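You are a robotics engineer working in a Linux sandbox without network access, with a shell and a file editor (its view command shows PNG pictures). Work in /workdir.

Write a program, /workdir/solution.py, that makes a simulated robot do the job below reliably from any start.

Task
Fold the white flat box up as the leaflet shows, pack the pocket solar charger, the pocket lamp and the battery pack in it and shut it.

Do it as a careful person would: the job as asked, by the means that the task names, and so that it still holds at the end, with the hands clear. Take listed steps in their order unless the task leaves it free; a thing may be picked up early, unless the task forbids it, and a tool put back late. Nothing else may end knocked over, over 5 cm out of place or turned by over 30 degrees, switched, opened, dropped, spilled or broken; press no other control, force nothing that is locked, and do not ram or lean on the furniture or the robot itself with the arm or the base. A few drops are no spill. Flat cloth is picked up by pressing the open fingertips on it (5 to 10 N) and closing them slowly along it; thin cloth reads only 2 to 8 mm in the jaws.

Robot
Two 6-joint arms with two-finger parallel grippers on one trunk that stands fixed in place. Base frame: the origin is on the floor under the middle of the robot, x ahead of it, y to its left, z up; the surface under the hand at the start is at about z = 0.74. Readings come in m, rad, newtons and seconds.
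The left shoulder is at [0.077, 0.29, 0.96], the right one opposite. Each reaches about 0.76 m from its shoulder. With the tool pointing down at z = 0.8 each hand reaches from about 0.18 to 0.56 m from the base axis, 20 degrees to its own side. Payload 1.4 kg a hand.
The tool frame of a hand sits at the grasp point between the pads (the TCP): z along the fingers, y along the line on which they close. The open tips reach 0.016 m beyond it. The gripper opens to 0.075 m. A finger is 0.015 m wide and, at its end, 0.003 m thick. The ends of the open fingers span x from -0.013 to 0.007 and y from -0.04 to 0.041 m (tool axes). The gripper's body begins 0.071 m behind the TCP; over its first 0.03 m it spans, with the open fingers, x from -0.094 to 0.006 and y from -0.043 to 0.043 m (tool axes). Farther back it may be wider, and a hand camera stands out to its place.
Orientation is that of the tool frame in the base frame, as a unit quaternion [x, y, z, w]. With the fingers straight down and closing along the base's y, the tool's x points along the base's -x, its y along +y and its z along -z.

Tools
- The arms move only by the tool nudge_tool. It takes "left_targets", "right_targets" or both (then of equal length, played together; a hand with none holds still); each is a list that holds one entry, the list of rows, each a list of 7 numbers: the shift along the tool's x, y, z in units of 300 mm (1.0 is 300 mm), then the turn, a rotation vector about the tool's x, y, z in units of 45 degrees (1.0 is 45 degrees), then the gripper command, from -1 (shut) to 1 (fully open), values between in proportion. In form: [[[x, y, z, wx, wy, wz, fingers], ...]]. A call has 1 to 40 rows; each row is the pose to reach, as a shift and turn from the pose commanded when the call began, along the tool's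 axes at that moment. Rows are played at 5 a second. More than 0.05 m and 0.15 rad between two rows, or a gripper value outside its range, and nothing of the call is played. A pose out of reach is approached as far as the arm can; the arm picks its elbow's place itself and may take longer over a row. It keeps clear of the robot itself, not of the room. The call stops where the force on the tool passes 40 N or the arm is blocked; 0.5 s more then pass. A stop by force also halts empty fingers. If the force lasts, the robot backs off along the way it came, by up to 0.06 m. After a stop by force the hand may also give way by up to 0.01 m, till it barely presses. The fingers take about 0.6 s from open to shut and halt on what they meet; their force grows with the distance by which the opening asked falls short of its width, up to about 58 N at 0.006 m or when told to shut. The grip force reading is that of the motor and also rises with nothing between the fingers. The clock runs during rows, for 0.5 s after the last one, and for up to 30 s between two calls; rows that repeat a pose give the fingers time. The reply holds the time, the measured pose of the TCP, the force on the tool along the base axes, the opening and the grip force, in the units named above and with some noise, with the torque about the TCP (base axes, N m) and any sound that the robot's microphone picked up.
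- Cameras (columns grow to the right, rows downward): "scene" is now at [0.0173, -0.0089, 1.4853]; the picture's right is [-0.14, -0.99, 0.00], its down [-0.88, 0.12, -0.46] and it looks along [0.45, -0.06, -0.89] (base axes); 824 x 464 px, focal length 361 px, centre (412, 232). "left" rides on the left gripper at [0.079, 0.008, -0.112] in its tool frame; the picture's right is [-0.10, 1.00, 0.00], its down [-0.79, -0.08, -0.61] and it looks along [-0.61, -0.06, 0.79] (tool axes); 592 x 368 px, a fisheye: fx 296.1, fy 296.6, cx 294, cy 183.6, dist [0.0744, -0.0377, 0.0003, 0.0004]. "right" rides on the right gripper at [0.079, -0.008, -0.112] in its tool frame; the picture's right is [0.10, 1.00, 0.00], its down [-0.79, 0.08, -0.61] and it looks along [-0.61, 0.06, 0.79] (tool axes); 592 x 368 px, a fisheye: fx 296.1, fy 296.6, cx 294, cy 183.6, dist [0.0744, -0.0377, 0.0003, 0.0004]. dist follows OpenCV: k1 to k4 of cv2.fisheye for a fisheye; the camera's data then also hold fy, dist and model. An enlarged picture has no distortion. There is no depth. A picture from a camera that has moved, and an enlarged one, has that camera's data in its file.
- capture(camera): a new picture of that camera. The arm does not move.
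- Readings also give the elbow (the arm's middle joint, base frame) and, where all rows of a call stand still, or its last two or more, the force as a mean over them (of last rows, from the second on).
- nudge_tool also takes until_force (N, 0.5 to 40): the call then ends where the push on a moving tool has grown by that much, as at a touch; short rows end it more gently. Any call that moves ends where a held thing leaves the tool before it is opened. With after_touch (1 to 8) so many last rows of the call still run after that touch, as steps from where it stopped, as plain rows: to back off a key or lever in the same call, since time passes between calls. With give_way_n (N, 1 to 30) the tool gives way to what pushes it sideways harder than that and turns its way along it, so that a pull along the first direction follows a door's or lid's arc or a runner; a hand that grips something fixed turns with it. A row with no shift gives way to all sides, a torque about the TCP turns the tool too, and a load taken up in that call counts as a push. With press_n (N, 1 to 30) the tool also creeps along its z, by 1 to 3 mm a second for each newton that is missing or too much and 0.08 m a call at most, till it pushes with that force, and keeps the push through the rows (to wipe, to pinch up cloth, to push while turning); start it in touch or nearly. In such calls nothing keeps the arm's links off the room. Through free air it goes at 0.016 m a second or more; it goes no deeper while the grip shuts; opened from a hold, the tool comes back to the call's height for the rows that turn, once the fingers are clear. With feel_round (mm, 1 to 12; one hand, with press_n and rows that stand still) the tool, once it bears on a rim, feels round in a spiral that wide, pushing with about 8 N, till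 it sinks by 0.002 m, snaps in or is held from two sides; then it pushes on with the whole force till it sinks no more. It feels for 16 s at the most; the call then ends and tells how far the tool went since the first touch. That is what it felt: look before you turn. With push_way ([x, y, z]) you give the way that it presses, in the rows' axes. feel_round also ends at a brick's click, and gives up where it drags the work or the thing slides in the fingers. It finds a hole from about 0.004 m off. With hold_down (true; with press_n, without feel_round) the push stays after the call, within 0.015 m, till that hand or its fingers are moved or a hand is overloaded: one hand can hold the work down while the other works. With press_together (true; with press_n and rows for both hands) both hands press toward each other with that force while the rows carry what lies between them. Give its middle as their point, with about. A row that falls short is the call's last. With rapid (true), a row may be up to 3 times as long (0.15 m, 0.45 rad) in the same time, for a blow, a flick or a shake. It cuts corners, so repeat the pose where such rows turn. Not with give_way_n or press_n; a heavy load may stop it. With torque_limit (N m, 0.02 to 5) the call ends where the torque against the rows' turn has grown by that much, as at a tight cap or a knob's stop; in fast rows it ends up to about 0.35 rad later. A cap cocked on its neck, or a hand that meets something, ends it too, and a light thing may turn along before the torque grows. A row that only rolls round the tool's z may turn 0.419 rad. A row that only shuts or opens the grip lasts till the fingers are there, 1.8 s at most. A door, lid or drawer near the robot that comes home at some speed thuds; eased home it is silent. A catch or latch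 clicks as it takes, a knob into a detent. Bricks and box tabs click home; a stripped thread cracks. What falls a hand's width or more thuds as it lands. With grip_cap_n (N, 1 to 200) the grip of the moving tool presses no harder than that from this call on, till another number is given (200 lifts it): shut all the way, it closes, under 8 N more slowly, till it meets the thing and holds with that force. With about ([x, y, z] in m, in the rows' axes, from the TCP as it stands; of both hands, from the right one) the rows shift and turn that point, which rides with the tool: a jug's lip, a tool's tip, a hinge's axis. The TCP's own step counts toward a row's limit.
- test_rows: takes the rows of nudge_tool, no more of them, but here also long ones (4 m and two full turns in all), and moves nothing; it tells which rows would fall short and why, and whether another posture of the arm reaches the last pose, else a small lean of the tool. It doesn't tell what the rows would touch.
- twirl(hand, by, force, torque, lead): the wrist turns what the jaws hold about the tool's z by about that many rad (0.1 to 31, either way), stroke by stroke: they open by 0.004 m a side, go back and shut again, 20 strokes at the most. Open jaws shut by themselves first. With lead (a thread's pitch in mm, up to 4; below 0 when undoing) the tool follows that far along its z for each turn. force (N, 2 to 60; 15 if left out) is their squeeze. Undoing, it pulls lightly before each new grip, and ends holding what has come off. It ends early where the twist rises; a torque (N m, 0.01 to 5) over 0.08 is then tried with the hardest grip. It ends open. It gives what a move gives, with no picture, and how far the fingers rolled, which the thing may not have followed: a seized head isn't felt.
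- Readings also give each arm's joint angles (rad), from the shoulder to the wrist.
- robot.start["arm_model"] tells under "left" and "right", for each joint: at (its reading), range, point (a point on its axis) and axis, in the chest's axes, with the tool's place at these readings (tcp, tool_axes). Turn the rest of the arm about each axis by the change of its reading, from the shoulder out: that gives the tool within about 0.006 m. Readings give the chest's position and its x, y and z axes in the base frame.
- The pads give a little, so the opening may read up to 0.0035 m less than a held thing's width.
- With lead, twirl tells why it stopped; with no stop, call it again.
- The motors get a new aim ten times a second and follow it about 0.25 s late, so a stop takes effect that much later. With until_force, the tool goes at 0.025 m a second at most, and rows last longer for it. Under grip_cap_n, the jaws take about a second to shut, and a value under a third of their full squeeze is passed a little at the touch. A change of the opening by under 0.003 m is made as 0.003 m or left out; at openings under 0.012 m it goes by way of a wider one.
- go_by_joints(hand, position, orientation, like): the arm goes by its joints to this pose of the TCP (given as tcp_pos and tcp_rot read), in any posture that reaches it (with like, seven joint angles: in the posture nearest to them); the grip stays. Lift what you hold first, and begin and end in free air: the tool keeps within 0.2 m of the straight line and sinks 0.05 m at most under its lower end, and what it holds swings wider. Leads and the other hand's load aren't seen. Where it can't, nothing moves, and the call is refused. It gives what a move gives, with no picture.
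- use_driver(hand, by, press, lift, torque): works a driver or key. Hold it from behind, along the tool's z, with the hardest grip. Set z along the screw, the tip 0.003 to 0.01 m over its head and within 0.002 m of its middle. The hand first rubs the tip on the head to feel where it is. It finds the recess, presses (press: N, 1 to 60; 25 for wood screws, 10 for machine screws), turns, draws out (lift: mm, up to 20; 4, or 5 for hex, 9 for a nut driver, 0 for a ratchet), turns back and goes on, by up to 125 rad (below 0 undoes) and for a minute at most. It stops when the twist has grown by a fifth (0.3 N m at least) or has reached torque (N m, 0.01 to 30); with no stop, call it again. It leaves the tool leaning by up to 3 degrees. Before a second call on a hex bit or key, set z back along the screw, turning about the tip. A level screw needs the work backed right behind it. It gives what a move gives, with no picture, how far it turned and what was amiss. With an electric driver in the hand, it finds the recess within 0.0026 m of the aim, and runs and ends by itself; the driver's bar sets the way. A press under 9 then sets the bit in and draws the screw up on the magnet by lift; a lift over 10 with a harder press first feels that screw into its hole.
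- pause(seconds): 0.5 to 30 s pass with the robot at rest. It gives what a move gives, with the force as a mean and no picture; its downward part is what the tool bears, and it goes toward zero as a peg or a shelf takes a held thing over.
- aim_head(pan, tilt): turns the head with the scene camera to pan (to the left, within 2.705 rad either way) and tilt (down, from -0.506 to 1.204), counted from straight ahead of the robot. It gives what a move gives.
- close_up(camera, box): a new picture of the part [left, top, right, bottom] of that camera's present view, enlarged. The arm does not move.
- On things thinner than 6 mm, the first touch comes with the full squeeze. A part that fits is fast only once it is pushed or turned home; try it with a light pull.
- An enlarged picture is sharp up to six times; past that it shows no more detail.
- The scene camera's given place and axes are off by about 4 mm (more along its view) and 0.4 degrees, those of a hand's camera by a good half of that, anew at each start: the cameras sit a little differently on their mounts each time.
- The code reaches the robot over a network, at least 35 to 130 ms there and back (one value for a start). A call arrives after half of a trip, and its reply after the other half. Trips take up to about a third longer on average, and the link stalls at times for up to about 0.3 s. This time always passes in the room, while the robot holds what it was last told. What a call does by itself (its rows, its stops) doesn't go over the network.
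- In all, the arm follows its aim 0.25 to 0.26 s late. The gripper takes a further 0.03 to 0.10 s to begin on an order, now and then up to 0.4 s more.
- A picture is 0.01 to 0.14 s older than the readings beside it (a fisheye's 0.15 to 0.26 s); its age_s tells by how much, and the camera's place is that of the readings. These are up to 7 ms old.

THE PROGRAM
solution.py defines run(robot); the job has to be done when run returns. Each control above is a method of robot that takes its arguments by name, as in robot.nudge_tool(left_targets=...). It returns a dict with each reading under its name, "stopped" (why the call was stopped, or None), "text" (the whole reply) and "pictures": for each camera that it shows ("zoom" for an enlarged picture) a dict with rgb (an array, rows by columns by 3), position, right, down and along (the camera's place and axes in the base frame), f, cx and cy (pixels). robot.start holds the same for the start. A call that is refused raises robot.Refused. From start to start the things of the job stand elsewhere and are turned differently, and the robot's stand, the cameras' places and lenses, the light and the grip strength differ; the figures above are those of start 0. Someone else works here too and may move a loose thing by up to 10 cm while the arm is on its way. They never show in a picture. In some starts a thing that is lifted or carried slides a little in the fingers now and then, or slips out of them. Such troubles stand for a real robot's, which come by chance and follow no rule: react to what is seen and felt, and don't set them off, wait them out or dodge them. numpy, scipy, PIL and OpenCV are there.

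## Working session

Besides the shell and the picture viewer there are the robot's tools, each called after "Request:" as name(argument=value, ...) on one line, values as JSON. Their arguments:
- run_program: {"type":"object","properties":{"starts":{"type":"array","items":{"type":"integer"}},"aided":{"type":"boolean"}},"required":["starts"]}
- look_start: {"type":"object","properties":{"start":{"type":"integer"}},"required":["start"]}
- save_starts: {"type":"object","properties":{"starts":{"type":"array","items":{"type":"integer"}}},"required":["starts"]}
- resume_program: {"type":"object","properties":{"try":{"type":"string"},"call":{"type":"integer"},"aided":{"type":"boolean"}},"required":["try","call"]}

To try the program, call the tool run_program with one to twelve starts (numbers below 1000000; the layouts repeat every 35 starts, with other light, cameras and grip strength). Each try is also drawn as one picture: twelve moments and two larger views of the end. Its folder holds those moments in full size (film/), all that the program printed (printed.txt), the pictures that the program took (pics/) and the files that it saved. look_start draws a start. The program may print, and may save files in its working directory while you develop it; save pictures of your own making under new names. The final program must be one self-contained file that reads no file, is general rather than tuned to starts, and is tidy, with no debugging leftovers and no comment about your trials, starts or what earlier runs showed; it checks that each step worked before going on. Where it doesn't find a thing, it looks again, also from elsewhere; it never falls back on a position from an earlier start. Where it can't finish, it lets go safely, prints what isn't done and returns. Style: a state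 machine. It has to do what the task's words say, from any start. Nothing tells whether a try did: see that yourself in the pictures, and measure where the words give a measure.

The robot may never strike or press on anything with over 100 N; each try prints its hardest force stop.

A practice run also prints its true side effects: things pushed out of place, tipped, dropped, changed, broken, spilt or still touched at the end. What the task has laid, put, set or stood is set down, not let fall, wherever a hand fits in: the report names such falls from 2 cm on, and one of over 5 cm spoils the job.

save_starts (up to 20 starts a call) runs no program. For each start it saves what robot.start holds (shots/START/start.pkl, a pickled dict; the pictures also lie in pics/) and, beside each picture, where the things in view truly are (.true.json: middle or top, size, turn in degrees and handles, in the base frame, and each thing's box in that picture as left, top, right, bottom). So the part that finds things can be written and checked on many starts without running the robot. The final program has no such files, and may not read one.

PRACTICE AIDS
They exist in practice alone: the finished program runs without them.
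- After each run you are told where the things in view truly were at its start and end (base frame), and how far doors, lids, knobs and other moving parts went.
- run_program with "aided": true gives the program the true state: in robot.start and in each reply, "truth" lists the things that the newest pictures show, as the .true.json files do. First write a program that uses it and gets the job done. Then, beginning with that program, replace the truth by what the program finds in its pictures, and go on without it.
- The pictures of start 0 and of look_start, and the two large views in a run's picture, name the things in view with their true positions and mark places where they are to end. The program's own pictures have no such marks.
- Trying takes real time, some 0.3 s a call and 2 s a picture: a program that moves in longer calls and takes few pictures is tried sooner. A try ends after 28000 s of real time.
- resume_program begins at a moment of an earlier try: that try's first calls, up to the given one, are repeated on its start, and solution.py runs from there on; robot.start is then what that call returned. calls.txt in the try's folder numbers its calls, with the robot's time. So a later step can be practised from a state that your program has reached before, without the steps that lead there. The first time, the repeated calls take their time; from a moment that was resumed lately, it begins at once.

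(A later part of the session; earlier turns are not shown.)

```bash
cd /workdir; cat parts/15_box.py; cat dev/dj.py; cat solution.py
```

```text
# ---------------------------------------------------------------------------------------------------- the box

Panel = namedtuple("Panel", "parent pivot axis outline")
SIDES = {-1: "right", 1: "left"}


def both_halves(half):
    return half + [(u, -v) for u, v in half[::-1]]


def make_panels():
    """The blank as it lies flat. Each panel turns up about its crease, and parents come before their children."""
    panels = {
        "floor": Panel(None, (0, 0), (0, 0), both_halves([(-56.5, 96.5), (56.5, 96.5)])),
        "front wall": Panel("floor", (-56.5, 0), (0, 1), both_halves([(-101.5, 97.8), (-61.5, 97.8), (-56.5, 96.5)])),
        "wall top": Panel("front wall", (-101.5, 0), (0, 1), both_halves([(-108.4, 93.2), (-101.5, 93.2)])),
        "inner wall": Panel("wall top", (-108.4, 0), (0, 1), both_halves(
            [(-150.3, 35.5), (-153.3, 37.8), (-153.3, 68.6), (-150.3, 71), (-150.3, 90.5), (-108.4, 93.2)])),
        "back wall": Panel("floor", (56.5, 0), (0, -1), both_halves([(56.5, 96.1), (101.5, 96.1)])),
        "lid": Panel("back wall", (101.5, 0), (0, -1), both_halves([(101.5, 92), (204.6, 92)])),
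        "flap": Panel("lid", (204.6, 0), (0, -1), both_halves([(204.6, 87), (241.5, 75.2)]))}
    for side, name in SIDES.items():
        def half(*outline):
            return [(u, side * v) for u, v in outline[::side]]

        wall = name + " side"
        panels[wall] = Panel("floor", (0, side * 96.5), (side, 0),
                             half((-53.5, 96.5), (-53.5, 141.5), (53.5, 141.5), (53.5, 96.5)))
        panels[name + " front ear"] = Panel(wall, (-53.2, 0), (0, 1), half(
            (-53.2, 100.2), (-110.8, 100.2), (-110.8, 129.5), (-91.5, 139.5), (-53.2, 139.5)))
        panels[name + " back ear"] = Panel(wall, (53.2, 0), (0, -1), half(
            (53.2, 139.5), (85.5, 139.5), (105, 129.5), (105, 100.2), (53.2, 100.2)))
        panels[name + " wing"] = Panel("lid", (0, side * 92), (side, 0), half(
            (108, 92), (109.5, 99), (113.8, 106), (122.5, 114.2), (133.2, 121.1), (148.2, 128.7), (183, 128.7), (197.5, 92)))
    return panels


PANELS = make_panels()
FLAT = dict.fromkeys(PANELS, 0.0)
SLOTS = [[(u, side * v) for u, v in ((-51.5, 34.8), (-46.8, 34.8), (-46.8, 71.4), (-51.5, 71.4))] for side in SIDES]
THICKNESS = 3.0


def hinges(angles):
    """For each panel, the turn and the shift that take it from the flat blank to its folded place."""
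    moves = {None: (np.eye(3), np.zeros(3))}
    for name, panel in PANELS.items():
        R, t = moves[panel.parent]
        step, pivot = turn(np.radians(angles[name]) * vec(*panel.axis, 0)), vec(*panel.pivot, THICKNESS / 2)
        moves[name] = R @ step, t + R @ (pivot - step @ pivot)
    return moves


def outlines(angles, height=THICKNESS / 2):
    """The corners of each panel in the box's frame. Height 0 is the card's outer face."""
    moves = hinges(angles)
    return {name: np.insert(np.array(panel.outline, float), 2, height, 1) @ moves[name][0].T + moves[name][1]
            for name, panel in PANELS.items()}


def footprint(angles):
    """Points all along the panels' outlines."""
    points = np.concatenate([np.linspace(a, b, int(np.linalg.norm(b - a) / 30) + 2)
                             for outline in outlines(angles).values() for a, b in zip(outline, np.roll(outline, -1, 0))])
    return points[np.unique(np.round(points / 12), axis=0, return_index=True)[1]]


Item = namedtuple("Item", "size colour strength slot")
ITEMS = {"solar charger": Item((70, 48, 16), (0, 1, 0), 0.07, -51),
         "lamp": Item((70, 34, 18), (1, 1, 0), 0.45, 5),
         "battery pack": Item((69, 38, 19), (0, 0, 1), 0.3, 56)}


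def block(size, margin=0):
    """Points around the foot and the top of a thing that lies on the table."""
    u, v = size[0] / 2 + margin, size[1] / 2 + margin
    outline = both_halves([(-u, 1), (-u, v - 3), (3 - u, v), (-u / 3, v), (u / 3, v), (u - 3, v), (u, v - 3), (u, 1)])
    return np.array([(*p, z) for p in outline for z in (2, size[2] - 1)])
"""the job with logging and checkpoints; truth is only printed"""
from hz import *
import full,time,traceback
from p1 import tf,TN
from p3 import LONG
BACK={v:k for k,v in LONG.items()}
class Rec:
    def __init__(s,robot,start=None): s.r=robot; s.start=start or robot.start; s.Refused=robot.Refused; s.n=0; s.truth={}; s.clock=0; s.log=[]; s.f=open('trace.txt','w'); s.note(robot.start)
    def note(s,r):
        for t in r.get('truth') or []: s.truth[t['name'].replace('white flat box ','')]=t
        s.clock=r.get('clock',s.clock)
    def say(s,*a): print(*a,file=s.f,flush=True)
    def __getattr__(s,name):
        def f(**kw):
            r=getattr(s.r,name)(**kw); s.n+=1; s.note(r)
            if s.n<30: s.log.append((name,kw,r))
            if r.get('stopped'): s.say('   STOP',s.n,r['stopped'][:90])
            for l in r['text'].split('\n'):
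                if any(k in l.lower() for k in('heard','out of reach')): s.say('   TEXT',s.n,l[:160])
            return r
        return f
def instrument(j,r):
    H,E=j.hands,j.eyes; f=lambda v:'(%.0f %.0f %.0f)'%tuple(v); r.last={}; r.bias=r.__dict__.get('bias')
    def tang(): return {SHORT[k]:t['now'] for k,t in r.truth.items() if k in SHORT}
    def off():
        if 'white flat box' not in r.truth or E.box is None or r.bias is None: return ''
        t=r.truth['white flat box']; p=tf(t)+r.bias; d=E.box.inner(p*(1,1,0)); dy=wrap(p[2]-E.box.pose[2])
        return '' if abs(d).max()<2.5 and abs(dy)<1 and not t['tilt'] else 'box(%.0f %.0f %.0f|%s)'%(d[0],d[1],dy,t['tilt'])
    def play(beats,w,check=None):
        for i,b in enumerate(beats):
            n=r.n
            try: Hands.play(H,[b],w,check if b.settle else None)
            finally:
                if b.settle: check=None
                a=tang(); ch=' '.join('%s %.0f'%(k,v) for k,v in a.items() if abs(v-r.last.get(k,0))>2); r.last.update({k:v for k,v in a.items() if abs(v-r.last.get(k,0))>2})
                if r.n>n: r.say('  %d #%d'%(i,r.n),' '.join('%s%s F%s w%.1f'%(h[0],f(E.box.inner(a.tip()[0])),f(a.push@E.box.axes),a.width) for h,a in H.arms.items() if not a.parked),ch,off())
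    H.play=play
    agree=Sight.agreement
    def agreement(s,pose,angles):
        v=agree(s,pose,angles); r.say('  agree #%d %.2f'%(r.n,v)); return v
    Sight.agreement=agreement
    ci=E.confirm_item
    def confirm_item(n,c):
        fr=ci(n,c); r.say('  confirm',n,fr.pose-E.items[n].pose); return fr
    E.confirm_item=confirm_item
    def wrap_state(name):
        g=getattr(j,name)
        def state():
            tag=''
            if name=='haul': tag='H%s(%.0f,%.0f,%.0f)'%(j.task.worker[0],*j.path[-1])
            if name=='shift': tag='S%s%d:%s(%.0f,%.0f)'%(j.task.worker[0],j.task.grip.slant(),j.item[0],*j.target.pose[:2])
            if name in('fold','pack'): tag='%s/%s%.0f'%(''.join(w[0] for w in j.step.name.split()[-2:] if w!='the'),j.task.worker[0],j.planner.ease(j.task,E.box.pose)[0])
            if tag:
                r.tags=r.__dict__.get('tags',[])+[name+(j.item if name=='shift' else '' if name=='haul' else j.step.name)]
                if len(r.tags)>4 and len(set(r.tags[-5:]))==1: print('LOOP'); return None
                r.say('==',tag,'#%d t%.0f'%(r.n,r.clock),E.box.pose,j.step.tasks(j.planner).index(j.task) if name=='fold' else ''); print(tag,end=' ')
            if name=='choose': ck(j,r)
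            if name=='recover': r.say('== recover #%d'%r.n)
            free=j.expected[1] if j.expected else []
            try: nxt=g()
            except Trouble as e: r.say('TROUBLE #%d'%r.n,e); print('#%d'%r.n,end=' '); raise
            if name=='survey':
                if r.truth: r.bias=E.box.pose-tf(r.truth['white flat box'])
                pickle.dump((r.start,r.log),open('log.pkl','wb'))
            if name=='calibrate': r.say('cal',[(len(c.sightings),np.degrees(c.arm.errors[:6]),c.arm.errors[6:9],'%.2f'%np.sqrt(np.mean(c.misses(c.arm.errors/c.DOUBT)[18:]**2))) for c in j.calibrations.values() if c.sightings])
            if name=='inspect':
                a=tang(); txt=' '.join('%s%.0f'%(BACK[k],E.angles[k])+('/%.0f'%a[BACK[k]] if BACK[k] in a and abs(a[BACK[k]]-E.angles[k])>4 else '') for k in free)
                r.say('  seen #%d'%r.n,E.box.pose,txt,off(),*['%s%s'%(n[0],f(E.box.inner(fr.origin)+up(wrap(2*(fr.pose[2]-E.box.pose[2]))/2))) for n,fr in E.items.items() if E.in_tray(fr)])
                if txt: print('[%s]'%txt,end=' ')
            return nxt
        state.__name__=name; setattr(j,name,state)
    for n in 'survey calibrate inspect choose fold haul shift pack recover'.split(): wrap_state(n)
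def ck(j,r):
    os.makedirs('ck',exist_ok=True); E={k:v for k,v in j.eyes.__dict__.items() if k not in('hands','room','confirm_item')}
    if not os.path.exists('ck/room.pkl'): pickle.dump((r.start,j.eyes.room),open('ck/room.pkl','wb'))
    pickle.dump((j.hands.arms,j.calibrations,E,len(j.stages),r.truth,r.bias),open('ck/%d.pkl'%r.n,'wb'))
def restore(robot,run,n):
    d='/workdir/runs/%s/ck/'%run; start,room=pickle.load(open(d+'room.pkl','rb')); arms,cal,E,ns,truth,bias=pickle.load(open(d+'%d.pkl'%n,'rb'))
    r=Rec(robot,start); r.n=n; r.truth={**truth,**r.truth}; r.bias=bias; j=Job(r); j.hands.arms=arms; j.calibrations=cal; j.eyes.__dict__.update(E); j.hands.room=j.eyes.room=room
    j.planner=Planner(arms,j.eyes); j.stages=j.stages[-ns:]; j.uncalibrated=[]; return j,r
def go(j,r):
    instrument(j,r)
    try: j.run()
    except Exception: traceback.print_exc(limit=-4); raise
    finally: print('t%.0f'%r.clock)
def run(robot):
    r=Rec(robot); go(Job(r),r)
class Halt(BaseException): pass
def resume(run,n,moves=99,prepare=None):
    def f(robot):
        j,r=restore(robot,run,n); choose=j.choose; count=[0]
        def limited():
            count[0]+=1
            return choose() if count[0]<=moves else None
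        j.choose=limited; j.survey=lambda:j.choose
        if prepare: prepare(j,r)
        b=r.bias; instrument(j,r); j.survey=lambda:j.choose; j.run(); print('t%.0f'%r.clock); robot.aim_head(pan=2.5,tilt=0)
    return f
def jolt(du=0,dv=0,dyaw=0,**arms):
    """perturb the believed box pose, and the arms' believed tips (box axes)"""
    def prepare(j,r):
        b=j.eyes.box
        for h,d in arms.items(): a=j.hands.arms[h]; a.errors[6:9]-=b.axes@vec(*d); a.restart()
        j.eyes.box=Frame(*b.outer((du,dv,0))[:2],b.pose[2]+dyaw)
    return prepare
class Lab:
    """free experiments from a checkpoint"""
    def __init__(s,robot,run,n): s.j,s.r=restore(robot,run,n); s.H,s.E=s.j.hands,s.j.eyes
    def rep(s,tag='',*keys):
        f=lambda v:'(%.1f %.1f %.1f)'%tuple(v); E=s.E; t=s.r.truth['white flat box']; p=tf(t)+s.r.bias; d=E.box.inner(p*(1,1,0))
        a={SHORT[k]:t['now'] for k,t in s.r.truth.items() if k in SHORT}
        print(tag,' '.join('%s%s F(%.0f %.0f %.0f) w%.1f'%(h[0],f(E.box.inner(a.tip()[0])),*(a.push@E.box.axes),a.width) for h,a in s.H.arms.items() if not a.parked),'b(%.0f %.0f %.0f)'%(d[0],d[1],wrap(p[2]-E.box.pose[2])),' '.join('%s%.0f'%(k,a[k]) for k in keys if k in a))
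    def do(s,beats,hand,side=-1,v=True,keys=()):
        for i,b in enumerate(within(s.E.box,on_side(side,beats))):
            try: s.H.play([b],hand)
            finally:
                if v: s.rep(' %d'%i,*keys)
    def snap(s,h): return s.H.call('capture',camera=h)
def lab(f,run,n):
    def g(robot):
        b=Lab(robot,run,n)
        try: f(b)
        except Trouble as e: print('TROUBLE',b.r.n,e)
        print('t%.0f'%b.r.clock)
    return g
import sys; sys.path.insert(0,'/workdir/dev')
from dj import *
run=resume('131_start144',262,1)
```

```bash
cd /workdir; ls -t dev | head -40; ls runs | tail -30; git log --oneline 2>/dev/null | head -3; grep -n "def roll_front" -l dev/*.py parts/* 2>/dev/null
```

```text
__pycache__
dj.py
sim.py
full.py
t0.py
hz.py
ld.py
ed.py
lk.py
sv.py
m6.py
p3.py
p1.py
p2.py
coll.py
h2.py
h1.py
hb.py
m5.py
m4.py
m2.py
maps.py
m3.py
pr1.py
build.py
sk.py
e62.py
e61.py
e60.py
e59.py
e58.py
e57.py
e56.py
e55.py
dv.py
e54.py
e53.py
e52.py
e51.py
e50.py
113_start106
114_start106
115_start106
116_start106
117_start106
118_start106
119_start106
120_start106
121_start106
122_start106
123_start106
124_start106
125_start107
125_start108
125_start109
125_start110
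125_start111
125_start112
125_start113
125_start114
125_start115
125_start116
125_start117
126_start144
127_start144
128_start144
129_start144
130_start144
131_start144
132_start144
dev/full.py
parts/20_skills.py
```

```bash
cd /workdir; cat runs/132_start144/trace.txt | head -60; echo ------; grep -n "== " runs/131_start144/trace.txt | tail -12
```

```text
== li/l4 #262 t511 [423.   -9.5 -62.5] 6
  agree #267 0.96
  0 #267 r(20 -97 58) F(2 1 0) w36.1 rs 82 rbe 88 rfe 88 ls 81 lbe 88 lfe 87 
  1 #268 r(20 -97 27) F(1 0 0) w2.1 rs 89 
  2 #272 l(-178 -15 19) F(-0 -0 0) w0.0 r(19 -96 68) F(0 1 0) w2.1 rs 79 box(-1 -2 0|11)
  3 #273 l(-142 -11 2) F(2 -0 1) w0.0 r(21 -96 68) F(-1 1 1) w2.1  box(1 -2 0|11)
  4 #274 l(-143 -11 1) F(1 0 0) w0.0 r(21 -97 28) F(-1 1 -1) w2.1 rs 91 fw 7 wt 4 iw 3 box(2 -1 0|1)
  5 #275 l(-143 -11 1) F(1 -0 1) w0.0 r(22 -96 96) F(0 1 1) w36.1 rs 82 fw 2 box(5 -2 0|2)
  6 #276 l(-143 -11 1) F(0 -0 1) w0.0 r(15 -8 13) F(0 -3 1) w0.0  box(6 -2 0|2)
  7 #277 l(-143 -11 1) F(2 1 1) w0.0 r(15 -11 -3) F(-3 -1 -19) w0.0 fw 5 box(6 -2 0|0)
  8 #278 l(-98 -7 55) F(5 2 -1) w0.0 r(15 -11 -3) F(-3 -1 -19) w0.0 fw 26 wt 44 iw 12 box(6 -2 0|0)
  9 #279 l(-94 -1 58) F(1 -0 -1) w43.9 r(15 -11 -3) F(-3 -1 -19) w0.0 fw 56 wt 33 iw 7 box(6 -2 0|0)
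  10 #280 l(-54 2 72) F(3 1 0) w43.9 r(15 -11 -3) F(-3 -1 -20) w0.0 fw 82 box(6 -2 0|0)
  11 #281 l(-48 2 46) F(-1 -0 -7) w44.4 r(15 -11 -3) F(-4 -2 -18) w0.0 rfe 99 fw 91 wt 56 iw 13 lfe 99 box(6 -2 0|0)
  12 #282 l(-31 0 5) F(1 1 -1) w44.4 r(15 -11 -3) F(-4 -1 -20) w0.0 rs 88 rfe 89 fw 84 wt 74 iw 50 ls 88 lfe 89 box(6 -2 0|0)
  13 #283 l(-33 2 6) F(-1 -1 -0) w44.4 r(15 -11 -3) F(-4 -2 -20) w0.0  box(6 -2 0|0)
  14 #284 l(-37 3 4) F(-5 -0 2) w33.8 r(14 -11 -3) F(-3 -3 -19) w0.0 wt 9 iw 124 box(6 -2 0|0)
  15 #285 l(-47 1 -1) F(-2 -0 -15) w30.1 r(6 -12 -3) F(-1 -2 -17) w0.0 fw 88 wt 7 iw 132 box(-3 -4 0|0)
  16 #286 l(-48 1 -1) F(-3 1 -13) w29.9 r(6 -12 -3) F(-1 -2 -17) w0.0  box(-4 -4 1|0)
  17 #287 l(-48 1 -1) F(-3 0 -11) w29.7 r(6 -12 -3) F(-0 -2 -17) w0.0  box(-4 -4 1|0)
  18 #288 l(-48 1 -1) F(-1 0 -11) w29.7 r(6 -13 -3) F(-0 -1 -17) w0.0  box(-4 -4 1|0)
  19 #289 l(-48 0 -1) F(-1 1 -12) w29.7 r(6 -13 -3) F(-1 -2 -17) w0.0  box(-4 -4 1|0)
  20 #290 l(-49 1 -2) F(0 3 -13) w29.4 r(6 -13 -3) F(-2 -2 -17) w0.0  box(-4 -4 1|0)
  21 #291 l(-49 0 -1) F(0 1 -12) w29.4 r(6 -13 -3) F(-1 -2 -18) w0.0 iw 134 box(-4 -4 1|0)
  22 #292 l(-49 0 -1) F(-1 1 -11) w29.4 r(5 -13 -3) F(-1 -1 -16) w0.0  box(-4 -4 1|0)
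  23 #293 l(-49 0 -1) F(-3 1 -14) w29.2 r(5 -13 -3) F(-1 -1 -18) w0.0  box(-4 -4 1|0)
  24 #294 l(-49 0 -1) F(-3 -0 -12) w29.2 r(5 -13 -3) F(-0 -1 -17) w0.0  box(-4 -4 1|0)
  25 #295 l(-49 0 -1) F(-4 0 -12) w29.2 r(5 -13 -3) F(-1 -2 -17) w0.0  box(-5 -3 1|0)
  26 #296 l(-49 0 -1) F(-2 0 -13) w29.2 r(5 -13 -3) F(-0 -1 -18) w0.0  box(-6 -4 1|0)
  27 #297 l(-73 -5 19) F(-5 -2 20) w29.0 r(-16 -17 6) F(2 -1 -20) w0.0 bw 4 lid 3 box(-31 -9 1|7)
  28 #299 l(-56 -0 65) F(-0 1 2) w28.5 bw -0 lid 0 box(-13 -4 0|3)
  agree #301 0.97
  seen #302 [433.   -6.5 -64. ] fw48/89 wt24/6 iw54/136 
------
35:== Sr0:s(360,-520) #143 t240 [ 446.  -238.5 -161.5] 
44:== Hr(406,-138,138) #159 t272 [ 446.  -238.5 -161.5] 
51:== rs/l18 #170 t293 [ 405.5 -140.5  138.8] 4
67:== le/r10 #197 t345 [ 398.  -146.   136.8] 3
83:== Hr(418,-6,-63) #224 t414 [ 397.5 -146.5  137.2] 
90:== re/r16 #235 t441 [423.  -10.  -62.7] 9
106:== li/l4 #262 t511 [423.   -9.5 -62.5] 6
149:== Hl(428,4,-63) #320 t639 [488.5   3.5 -13. ] 
156:== li/l7 #331 t667 [432.    5.  -62.3] 6
186:== li/l7 #368 t754 [431.5   6.  -62.5] 6
221:== li/l6 #410 t852 [430.5   6.  -62.2] 6
256:== li/l7 #452 t951 [432.    7.  -62.2] 6
```

```bash
cd /workdir; cat parts/10_base.py | sed -n 1,400p
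```

```text
"""Fold a flat mailer box, pack three things in it and shut it.

Lengths are in millimetres, angles in degrees and forces in newtons unless a name says otherwise. Places are in
the robot's base frame, with z counted from the table top. The box has its own frame: u runs from the middle of
its floor toward the lid, and v to the left of that.
"""
import copy
import functools
import itertools
import re
from collections import namedtuple

import cv2
import numpy as np
from scipy import ndimage, optimize, sparse
from scipy.sparse.csgraph import dijkstra
from scipy.spatial import KDTree
from scipy.spatial.transform import Rotation

TABLE = np.array([0, 0, 740.0])
HANDS = ("left", "right")
OTHER = {"left": "right", "right": "left"}


class Trouble(Exception):
    """A step did not go as planned."""


# ---------------------------------------------------------------------------------------------------- geometry

def vec(*a):
    return np.array(a, float)


def unit(v):
    return np.asarray(v, float) / np.linalg.norm(v)


def turn(rotvec):
    return cv2.Rodrigues(np.asarray(rotvec, float))[0]


def turn_of(matrix):
    return Rotation.from_matrix(matrix).as_rotvec()


def rx(degrees):
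    return turn([np.radians(degrees), 0, 0])


def ry(degrees):
    return turn([0, np.radians(degrees), 0])


def rz(degrees):
    return turn([0, 0, np.radians(degrees)])


def cosd(degrees):
    return np.cos(np.radians(degrees))


def sind(degrees):
    return np.sin(np.radians(degrees))


def wrap(degrees):
    return (degrees + 180) % 360 - 180


def up(height):
    return vec(0, 0, height)


MIRROR = np.diag([1.0, -1.0, 1.0])
TIP = up(16)


def tool(heading, tilt=0, lean=0):
    """A hand that points down with its camera toward heading, tipped that way by tilt and toward -y by lean."""
    return rx(lean) @ rz(heading) @ ry(tilt) @ rx(180)


Way = namedtuple("Way", "p R gap force", defaults=(None, None, None, (0, 0, 0)))
Way.__doc__ = "Fingertip place, hand orientation, opening and push. None keeps the former value."


def follow(last, way):
    return Way(*(old if new is None else np.asarray(new, float) for old, new in zip(last, way)))


class Frame:
    """A place on the table with a heading. With side = 1 its y axis is mirrored."""

    def __init__(self, x, y, yaw, side=-1):
        self.pose = vec(x, y, yaw)
        self.origin = vec(x, y, 0)
        self.flip = MIRROR if side > 0 else np.eye(3)
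        self.axes = rz(yaw) @ self.flip

    def outer(self, p):
        return self.origin + np.asarray(p, float) @ self.axes.T

    def inner(self, p):
        return (p - self.origin) @ self.axes

    def ways(self, ways):
        return [Way(None if w.p is None else self.outer(w.p), None if w.R is None else self.axes @ w.R @ self.flip,
                    w.gap, self.axes @ vec(*w.force)) for w in ways]


def spins(poses):
    """The rotation matrices of many poses (x, y, yaw)."""
    return Rotation.from_rotvec(np.radians(poses[:, 2:]) * up(1)).as_matrix()


def placed(poses, points):
    """The points of a frame, for many poses of that frame."""
    return np.asarray(points, float) @ spins(poses).transpose(0, 2, 1) + (poses * (1, 1, 0))[:, None]


# ---------------------------------------------------------------------------------------------------- the arms

class Arm:
    """One arm: its kinematics, the errors of its readings, what it was last told and what it last read."""

    JOINTS = [0, 1, 3, 4, 5, 6]
    STIFFNESS = vec(80, 80, 80, 10, 10, 10) * 1000
    FRICTION = vec(3.5, 5, 3, 3.5, 4, 3.5) / 1000

    def __init__(self, name, start):
        model = start["arm_model"][name]
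        chest = np.array(start["chest position"]) * 1000 - TABLE
        self.name, self.side = name, 1 if name == "left" else -1
        self.home = np.array(model["at"])[self.JOINTS]
        self.points = np.array(model["point"])[self.JOINTS] * 1000 + chest
        self.axes = np.array([unit(a) for a in np.array(model["axis"])[self.JOINTS]])
        self.limits = np.array(model["range"])[self.JOINTS]
        self.tcp = np.array(model["tcp"]) * 1000 + chest
        u, _, v = np.linalg.svd(np.array(model["tool_axes"]).T)
        self.tool = u @ v
        self.errors = np.zeros(18)
        self.read(start)
        self.gap, self.parked = self.width, False
        self.told = (self.read_p, self.read_R)
        self.restart()

    def read(self, reply):
        self.read_p = np.array(reply[self.name + "_tcp_pos"]) * 1000 - TABLE
        self.read_R = Rotation.from_quat(reply[self.name + "_tcp_rot"]).as_matrix()
        self.read_q = np.array(reply[self.name + "_joint angles"])[self.JOINTS]
        self.push = -np.array(reply[self.name + "_ft_force"])
        self.width = reply[self.name + "_grip_width"] * 1000

    def restart(self):
        """Aim at where the hand is, without any push."""
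        self.q = self.joints()
        self.heading = np.zeros(6)
        self.aim = Way(*self.true_tip(self.q), self.gap, np.zeros(3))

    def anchor(self):
        """Commands are relative and drift: in free air, take up what the readings differ from the plan."""
        p, R = self.chain(self.q)[:2]
        self.told = (self.told[0] + 0.8 * (self.read_p - p), turn(0.8 * turn_of(self.read_R @ R.T)) @ self.told[1])

    def chain(self, q):
        R, t, points, axes = np.eye(3), np.zeros(3), [], []
        for point, axis, angle in zip(self.points, self.axes, q - self.home):
            points.append(R @ point + t)
            axes.append(R @ axis)
            step = turn(axis * angle)
            t, R = t + R @ (point - step @ point), R @ step
        return R @ self.tcp + t, R @ self.tool, np.array(points), np.array(axes)

    def inverse(self, p, R, q, offset=0):
        for _ in range(40):
            at, facing, points, axes = self.chain(q + offset)
            miss = np.r_[p - at, 200 * turn_of(R @ facing.T)]
            if np.linalg.norm(miss) < 0.02:
                break
            J = np.r_[np.cross(axes, at - points).T, 200 * axes.T]
            step = np.linalg.solve(J.T @ J + 10 * np.eye(6), J.T @ miss)
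            q = np.clip(q + step * min(1, 0.4 / abs(step).max()), *self.limits.T)
        return q, np.linalg.norm(miss)

    def joints(self):
        return self.inverse(self.read_p, self.read_R, self.read_q)[0]

    def true_tip(self, q, errors=None):
        """Errors: six joint offsets, shift and turn of the arm's foot, shift and turn of its camera."""
        e = self.errors if errors is None else errors
        p, R = self.chain(q + e[:6])[:2]
        mount, foot = turn(e[9:12]), self.points[0]
        return foot + e[6:9] + mount @ (p + R @ TIP - foot), mount @ R

    def tip(self):
        return self.true_tip(self.joints())

    def solve(self, p, R, q):
        e = self.errors
        mount, foot = turn(e[9:12]), self.points[0]
        return self.inverse(foot + mount.T @ (p - R @ TIP - e[6:9] - foot), mount.T @ R, q, e[:6])

    def plan(self, ways, step):
        """Commands that lead the fingertip through the ways, allowing for the joints' softness and friction."""
        commands, last, q, heading = [], self.aim, self.q, self.heading
        for way in ways:
            way = follow(last, way)
            spin = turn_of(last.R.T @ way.R)
            n = int(np.ceil(max(np.linalg.norm(way.p - last.p) / step, np.linalg.norm(spin) / 0.135,
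                                np.linalg.norm(way.force - last.force) / 5, 1) - 1e-9))
            for share in np.arange(1, n + 1) / n:
                p, force = last.p + share * (way.p - last.p), last.force + share * (way.force - last.force)
                before = q
                q, miss = self.solve(p, last.R @ turn(spin * share), q)
                if miss > (6 if share == 1 else 30):
                    raise Trouble("the %s hand cannot reach %s" % (self.name, p.round()))
                heading = np.clip(heading + (q - before) / self.FRICTION, -1, 1)
                at, R, points, axes = self.chain(q)
                lead = np.cross(axes, at + R @ TIP - points) @ force / self.STIFFNESS + heading * self.FRICTION
                commands.append((*self.chain(np.clip(q + lead, *self.limits.T))[:2], float(way.gap)))
            last = way
        return commands, (last, q, heading)

    def rows(self, commands):
        p, R = self.told
        return [[*map(float, R.T @ (q - p) / 300), *map(float, turn_of(R.T @ S) / (np.pi / 4)),
                 float(np.clip(gap / 37.5 - 1, -1, 1))] for q, S, gap in commands]

    def posture(self, p, R):
        """For many fingertip poses: the joints, the degrees left to their nearest limit, and the arm's corners."""
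        upper, fore, foot = 264, 252.3, self.points[0] + self.errors[6:9]
        wrist = p - R @ vec(44, 0, 182.3)
        swing = np.arctan2(wrist[..., 1] - foot[1], wrist[..., 0] - foot[0])
        out = np.stack([np.cos(swing), np.sin(swing), 0 * swing], -1)
        across = np.cross(up(1), out)
        pitch = np.arctan2((R[..., 2] * out).sum(-1), R[..., 2, 2]) % (2 * np.pi)
        link = out * np.sin(pitch)[..., None] + up(1) * np.cos(pitch)[..., None]
        pivot = np.cross(across, link)
        knuckle, shoulder = wrist - 74 * link, foot + 20 * out + up(40.9)
        span = knuckle - shoulder
        bend = np.arccos(np.clip(((span ** 2).sum(-1) - upper ** 2 - fore ** 2) / (2 * upper * fore), -1, 1))
        lift = (np.arctan2((span * out).sum(-1), span[..., 2])
                - np.arctan2(fore * np.sin(bend), upper + fore * np.cos(bend)))
        yaw = np.arccos(np.clip(-self.side * (R[..., 2] * across).sum(-1), -1, 1))
        roll = self.side * np.arctan2((R[..., 1] * pivot).sum(-1), (R[..., 0] * pivot).sum(-1))
        q = np.stack([-self.side * swing, lift, bend + 0.2405, pitch - lift - bend - 0.2405, yaw, roll], -1)
        q = q - self.errors[:6]
        room = np.minimum(np.minimum(q - self.limits[:, 0], self.limits[:, 1] - q).min(-1),
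                          np.minimum((bend - 0.35) / 2, lift + 0.45))
        elbow = shoulder + upper * (out * np.sin(lift)[..., None] + up(1) * np.cos(lift)[..., None])
        return q, np.degrees(room), (shoulder, elbow, knuckle, wrist, pivot)

    RADII = vec(9, 9, 15, 15, 3, 3, 3, 3, 38, 38, 33, 17, 10, 34, 34, 42, 36, 40, 45, 60, 50, 50, 55)
    FINGERS, HAND, BELOW_ELBOW = 4, 13, 17

    @staticmethod
    def hand(p, R, gap):
        """The middles of the balls that stand for the hand."""
        balls = vec((-3, gap / 2, -6), (-3, -gap / 2, -6), (-10, gap / 2, -32), (-10, -gap / 2, -32),
                    *itertools.product((3, -91), (-40, 40), (-90,)),
                    (-25, 0, -85), (-70, 0, -85), (-44, 0, -130), (85, 0, -136), (30, 0, -136))
        return p[..., None, :] + balls @ np.swapaxes(R, -1, -2)

    def balls(self, p, R, gap, corners):
        """The middles of the balls that stand for the hand and the arm."""
        shoulder, elbow, knuckle, wrist, pivot = corners
        arm = [wrist + 10 * pivot, wrist - 45 * pivot] + [knuckle + k * (elbow - knuckle) for k in (0, .25, .5, .75)]
        arm += [elbow + k * (shoulder - elbow) for k in (0, .3, .6, .9)]
        return np.concatenate([self.hand(p, R, gap), np.stack(arm, -2)], -2)

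    def figure(self):
        """The balls as the arm stands now."""
        p, R = self.tip()
        return self.balls(p, R, self.width, self.posture(p, R)[2])

    def rest(self):
        """A pose beside the table's middle, out of the head camera's view of it."""
        return Way(self.points[0] * (1, 1, 0) + vec(190, 165 * self.side, 190), tool(180 + 40 * self.side), 60)

    def aside(self):
        """A pose that leaves the table's end in view too."""
        return Way(self.points[0] * (1, 1, 0) + vec(50, 270 * self.side, 270), tool(180 + 80 * self.side, 25), 60)


def apart(a, b):
    """The room between two arms, given by their balls."""
    distance = np.linalg.norm(a[..., :, None, :] - b[..., None, :, :], axis=-1)
    return (distance - Arm.RADII - Arm.RADII[:, None]).min((-1, -2))


def between(a, b, share):
    return a[0] + share * (b[0] - a[0]), a[1] @ turn(share * turn_of(a[1].T @ b[1])), b[2]


def strides(a, b, longest):
    angle = np.linalg.norm(turn_of(a[1].T @ b[1]))
    return int(np.ceil(max(np.linalg.norm(b[0] - a[0]) / longest, angle * 330 / longest, 1)))


class Body:
    """Both arms behind one interface."""

    def __init__(self, robot):
        self.robot = robot
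        self.arms = {h: Arm(h, robot.start) for h in HANDS}
        self.clicked = False

    def call(self, name, **arguments):
        try:
            reply = getattr(self.robot, name)(**arguments)
        except self.robot.Refused as refusal:
            raise Trouble("%s was refused: %s" % (name, refusal))
        if "left_tcp_pos" in reply:
            for arm in self.arms.values():
                arm.read(reply)
        self.clicked |= bool(re.search(r"heard.*click", reply["text"]))
        return reply

    def figures(self):
        return [arm.figure() for arm in self.arms.values()]

    def wait(self, seconds):
        self.call("pause", seconds=seconds)

    def settle(self, hands):
        for _ in range(2):
            for h in hands:
                self.arms[h].anchor()
            self.move({h: [Way()] for h in hands})

    def move(self, ways, step=45):
        """Lead the fingertips through their ways together. A hand without ways keeps its pose and its push."""
        plans = {h: self.arms[h].plan(w, step) for h, w in ways.items() if w}
        count = max(len(commands) for commands, _ in plans.values())
        standing = {h: (*arm.told, arm.gap) for h, arm in self.arms.items()}
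        todo = {h: plans[h][0] + plans[h][0][-1:] * (count - len(plans[h][0])) for h in plans}
        stops = 0
        while count:
            rows, origin = {h: [] for h in todo}, []
            last = {h: self.arms[h].told for h in todo}
            for i in range(count):
                n = min(max(strides(last[h], todo[h][i], 9 if stops and not i else 49) for h in todo), 40)
                far = max(np.linalg.norm(turn_of(self.arms[h].told[1].T @ todo[h][i][1])) for h in todo)
                if origin and (len(origin) + n > 40 or far > 2.9):
                    break
                for h in todo:
                    rows[h] += [between(last[h], todo[h][i], k / n) for k in range(1, n + 1)]
                    last[h] = todo[h][i]
                origin += [i] * n
            reply = self.call("nudge_tool", **{h + "_targets": [self.arms[h].rows(rows[h])] for h in rows})
            done = origin[-1] + 1
            for h in rows:
                self.arms[h].told, self.arms[h].gap = last[h][:2], last[h][2]
            short = max(map(float, re.findall(r"short by (\d+\.\d+) m", reply["text"])), default=0)
            if reply["stopped"] or short > 0.012:
                why = reply["stopped"] or "a pose was out of reach"
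                stops += 0.15 if "left the tool" in why else 1 if "force on the tool" in why else 2
                for h, arm in self.arms.items():
                    arm.told = (arm.read_p, arm.read_R)
                    todo.setdefault(h, [standing[h]] * count)
                if stops >= 2:
                    for arm in self.arms.values():
                        arm.restart()
                    raise Trouble(why)
                row = re.search(r"row (\d+)", why)
                done = origin[min(int(row.group(1)), len(origin)) - 1] if row else done - 1
            todo, count = {h: commands[done:] for h, commands in todo.items()}, count - done
        for h, (_, state) in plans.items():
            self.arms[h].aim, self.arms[h].q, self.arms[h].heading = state
```

```bash
cd /workdir; sed -n 106,148p runs/131_start144/trace.txt | cut -c1-190; echo -----; sed -n 1,34p runs/124_start106/trace.txt | cut -c1-190
```

```text
== li/l4 #262 t511 [423.   -9.5 -62.5] 6
  agree #267 0.96
  0 #267 r(20 -97 59) F(0 1 -0) w36.1  
  1 #268 r(19 -95 28) F(-0 -0 -1) w2.1 rs 89 
  2 #272 l(-178 -16 18) F(-2 0 1) w0.0 r(20 -97 68) F(0 -1 0) w2.1 rs 80 box(-0 -3 0|10)
  3 #273 l(-142 -12 1) F(1 -0 1) w0.0 r(22 -96 68) F(1 0 1) w2.1  box(1 -2 0|10)
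  4 #274 l(-143 -11 1) F(2 0 0) w0.0 r(22 -97 28) F(-1 1 -1) w2.1 rs 91 fw 7 wt 4 iw 3 box(2 -2 0|1)
  5 #275 l(-143 -11 1) F(1 -0 -0) w0.0 r(21 -95 95) F(0 0 1) w36.1 rs 82 fw 2 box(6 -2 0|2)
  6 #276 l(-142 -11 1) F(0 1 -0) w0.0 r(15 -9 12) F(1 0 0) w0.0  box(6 -1 0|1)
  7 #277 l(-142 -11 1) F(1 1 1) w0.0 r(15 -10 -3) F(-3 -2 -20) w0.0 fw 4 box(7 -2 0|0)
  8 #278 l(-53 -3 83) F(3 1 0) w0.0 r(15 -10 -3) F(-3 -2 -20) w0.0 fw 83 wt 7 iw 6 box(7 -2 0|0)
  9 #279 l(-66 4 78) F(0 0 1) w44.4 r(15 -10 -3) F(-3 -2 -20) w0.0 fw 62 wt 2 iw 1 box(7 -2 0|0)
  10 #280 l(-87 -13 13) F(0 -0 0) w44.4 r(15 -10 -3) F(-3 -2 -19) w0.0 fw 42 box(6 -1 0|0)
  11 #281 l(-56 -7 9) F(2 -0 -5) w43.9 r(15 -10 -3) F(-2 -2 -18) w0.0 fw 68 wt 5 iw 4 box(6 -1 0|0)
  12 #282 l(-58 -7 8) F(2 0 -4) w43.7 r(15 -10 -3) F(-4 -2 -19) w0.0  box(6 -1 0|0)
  13 #283 l(-59 -7 10) F(2 1 -7) w15.6 r(15 -10 -3) F(-4 -1 -19) w0.0 fw 72 wt 8 iw 8 box(6 -1 0|0)
  14 #284 l(-56 -3 12) F(2 0 -18) w9.4 r(15 -10 -3) F(-3 -1 -18) w0.0 fw 78 wt 6 iw 4 box(6 -1 0|0)
   STOP 285 stopped in row 11 (left hand): the held thing left the tool; the commanded pose is now the
  15 #286 l(-56 -4 11) F(2 1 -19) w8.5 r(15 -11 -3) F(-3 -0 -22) w0.0  box(6 -2 0|0)
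  16 #287 l(-55 -0 12) F(2 1 -20) w8.0 r(14 -11 -3) F(-4 -2 -21) w0.0 fw 80 box(6 -2 0|0)
  17 #288 l(-56 0 12) F(3 1 -20) w8.5 r(14 -11 -3) F(-4 -0 -20) w0.0  box(6 -2 0|0)
  18 #289 l(-56 1 12) F(3 0 -20) w9.4 r(14 -12 -3) F(-4 -1 -20) w0.0  box(6 -2 0|0)
  19 #290 l(-55 0 12) F(3 1 -20) w8.0 r(14 -11 -3) F(-4 -1 -20) w0.0  box(6 -2 0|0)
  20 #291 l(-50 -0 13) F(2 -0 -20) w2.1 r(14 -12 -3) F(-3 -1 -20) w0.0 rfe 90 fw 90 wt -0 iw -0 lfe 90 box(6 -2 0|0)
   STOP 292 stopped in row 11 (left hand): the held thing left the tool; the commanded pose is now the
  21 #293 l(-59 -1 11) F(2 1 -19) w9.4 r(15 -12 -4) F(-3 0 -21) w0.0 rfe 88 fw 79 wt 6 iw 4 lfe 88 box(3 -3 0|0)
  22 #294 l(-58 -1 12) F(3 -1 -20) w9.4 r(14 -12 -3) F(-4 -1 -20) w0.0  box(3 -3 0|0)
   STOP 295 stopped in row 11 (left hand): the held thing left the tool; the commanded pose is now the
  23 #296 l(-57 -2 12) F(2 0 -21) w8.3 r(14 -13 -3) F(-3 0 -21) w0.0  box(4 -4 0|0)
  24 #297 l(-53 -1 12) F(3 0 -18) w8.0 r(14 -13 -3) F(-4 -2 -20) w0.0 fw 86 wt 1 iw 0 box(4 -4 0|0)
  25 #298 l(-56 -1 12) F(2 1 -19) w6.4 r(14 -13 -3) F(-2 -1 -21) w0.0 fw 83 box(4 -4 -1|0)
  26 #299 l(-54 0 74) F(2 0 1) w23.7 r(14 -13 -3) F(-5 0 -20) w0.0 fw 79 wt 3 iw 3 box(4 -4 -1|0)
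  27 #301 l(-53 0 74) F(1 -0 -0) w23.5 fw 57 box(38 -5 -1|2)
  28 #302 l(-32 5 73) F(-2 1 -8) w1.8 fw 51 wt 15 iw 19 box(28 68 49|0)
  29 #303 l(-43 -6 42) F(1 2 -2) w1.8 fw 26 wt 8 iw 73 box(26 67 49|16)
  30 #304 l(-42 -3 94) F(-0 -0 1) w1.8 fw 41 wt 3 iw 40 box(19 63 49|5)
  agree #306 0.56
  agree #308 0.61
  agree #310 0.61
  agree #313 0.62
  agree #316 0.63
  agree #319 0.95
  seen #320 [488.5   3.5 -13. ] fw38 wt19/3 iw10/40 box(-3 -1 1|0)
-----
== li/l7 #312 t617 [442.   24.5 -54.7] 4
  agree #318 0.96
  0 #318 r(19 -98 58) F(-0 -0 1) w36.0 rfe 88 rs 84 lfe 88 rbe 88 ls 84 lbe 88 
  1 #319 r(19 -97 27) F(-0 -1 1) w2.0 rs 90 
  2 #323 l(-178 -16 18) F(-1 -1 1) w0.0 r(20 -97 66) F(0 -0 0) w2.0 rs 80 box(-0 -2 -0|10)
  3 #324 l(-144 -12 -0) F(2 -0 -0) w0.0 r(23 -97 65) F(-0 1 -0) w2.0  box(5 -2 -1|11)
  4 #325 l(-144 -12 -0) F(1 -0 0) w0.0 r(23 -100 29) F(-1 -1 -0) w2.0 wt 2 fw 6 rs 91 box(5 -3 -1|1)
  5 #326 l(-143 -12 -0) F(1 -0 -1) w0.0 r(23 -101 98) F(-0 -0 1) w36.0 fw 2 rs 84 box(6 -3 -1|1)
  6 #327 l(-143 -12 -0) F(1 -0 0) w0.0 r(17 -13 13) F(-0 -0 -1) w0.0  box(7 -4 -1|1)
  7 #328 l(-143 -12 -0) F(1 1 -0) w0.0 r(16 -15 -1) F(-4 -1 -20) w0.0 fw 4 box(8 -3 -1|0)
  8 #329 l(-53 -4 81) F(3 2 -0) w0.0 r(16 -15 -2) F(-3 -1 -21) w0.0 iw 6 wt 7 fw 84 box(8 -3 -1|0)
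  9 #330 l(-66 1 76) F(2 1 -0) w43.8 r(16 -15 -2) F(-5 -2 -20) w0.0 fw 89 box(8 -3 -1|0)
  10 #331 l(-46 -1 39) F(-0 -0 -6) w44.1 r(16 -15 -2) F(-4 -0 -21) w0.0 rfe 92 iw 12 wt 79 fw 85 rs 87 lfe 92 ls 87 box(8 -3 -1|0)
  11 #332 l(-32 -1 5) F(0 1 -2) w44.1 r(16 -15 -2) F(-4 -1 -20) w0.0 rfe 89 iw 33 wt 94 rs 90 lfe 89 ls 90 box(7 -4 -1|0)
  12 #333 l(-32 0 6) F(-4 -1 -0) w44.1 r(16 -15 -2) F(-4 -0 -21) w0.0  box(7 -4 -1|0)
   STOP 334 stopped in row 6 (left hand): the held thing left the tool; the commanded pose is now the 
   STOP 335 stopped in row 2 (left hand): the held thing left the tool; the commanded pose is now the 
   STOP 336 stopped in row 13 (left hand): the held thing left the tool; the commanded pose is now the
   STOP 337 stopped in row 6 (left hand): the held thing left the tool; the commanded pose is now the 
  13 #338 l(-49 0 1) F(1 -0 -0) w15.1 r(15 -10 -2) F(-2 -0 -20) w0.0 iw 101 wt 72 fw 89 box(5 -3 -1|0)
  14 #339 l(-51 3 0) F(1 1 -12) w10.7 r(15 -10 -2) F(-3 -1 -19) w0.0 iw 108 wt 70 box(5 -3 -1|0)
   TEXT 340 heard: click, click
  15 #340 l(-51 3 -2) F(-2 -2 -13) w9.3 r(15 -10 -2) F(-3 -0 -19) w0.0 iw 97 wt 83 box(5 -3 -1|0)
  26 #341 l(-51 2 78) F(-1 -0 1) w24.4 r(15 -10 -2) F(-4 -1 -20) w0.0  box(5 -3 -1|0)
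  27 #343 l(-51 2 78) F(-1 0 0) w24.4  box(5 -3 -1|0)
  28 #344 l(-43 -0 53) F(-1 -1 0) w0.0  box(5 -3 -1|0)
  29 #345 l(-45 -0 47) F(2 1 1) w0.0 iw 95 box(4 -3 -1|0)
  30 #346 l(-45 1 97) F(1 -0 1) w0.0  box(4 -3 -1|0)
  agree #348 0.97
  seen #349 [443.   18.5 -55. ] fw87 wt84 iw91 
== rw/r12 #349 t698 [443.   18.5 -55. ] 35
  agree #354 0.95
  0 #354 l(-52 -60 59) F(1 2 -0) w35.7  
  1 #355 l(-51 -59 29) F(0 0 -1) w9.0  
```

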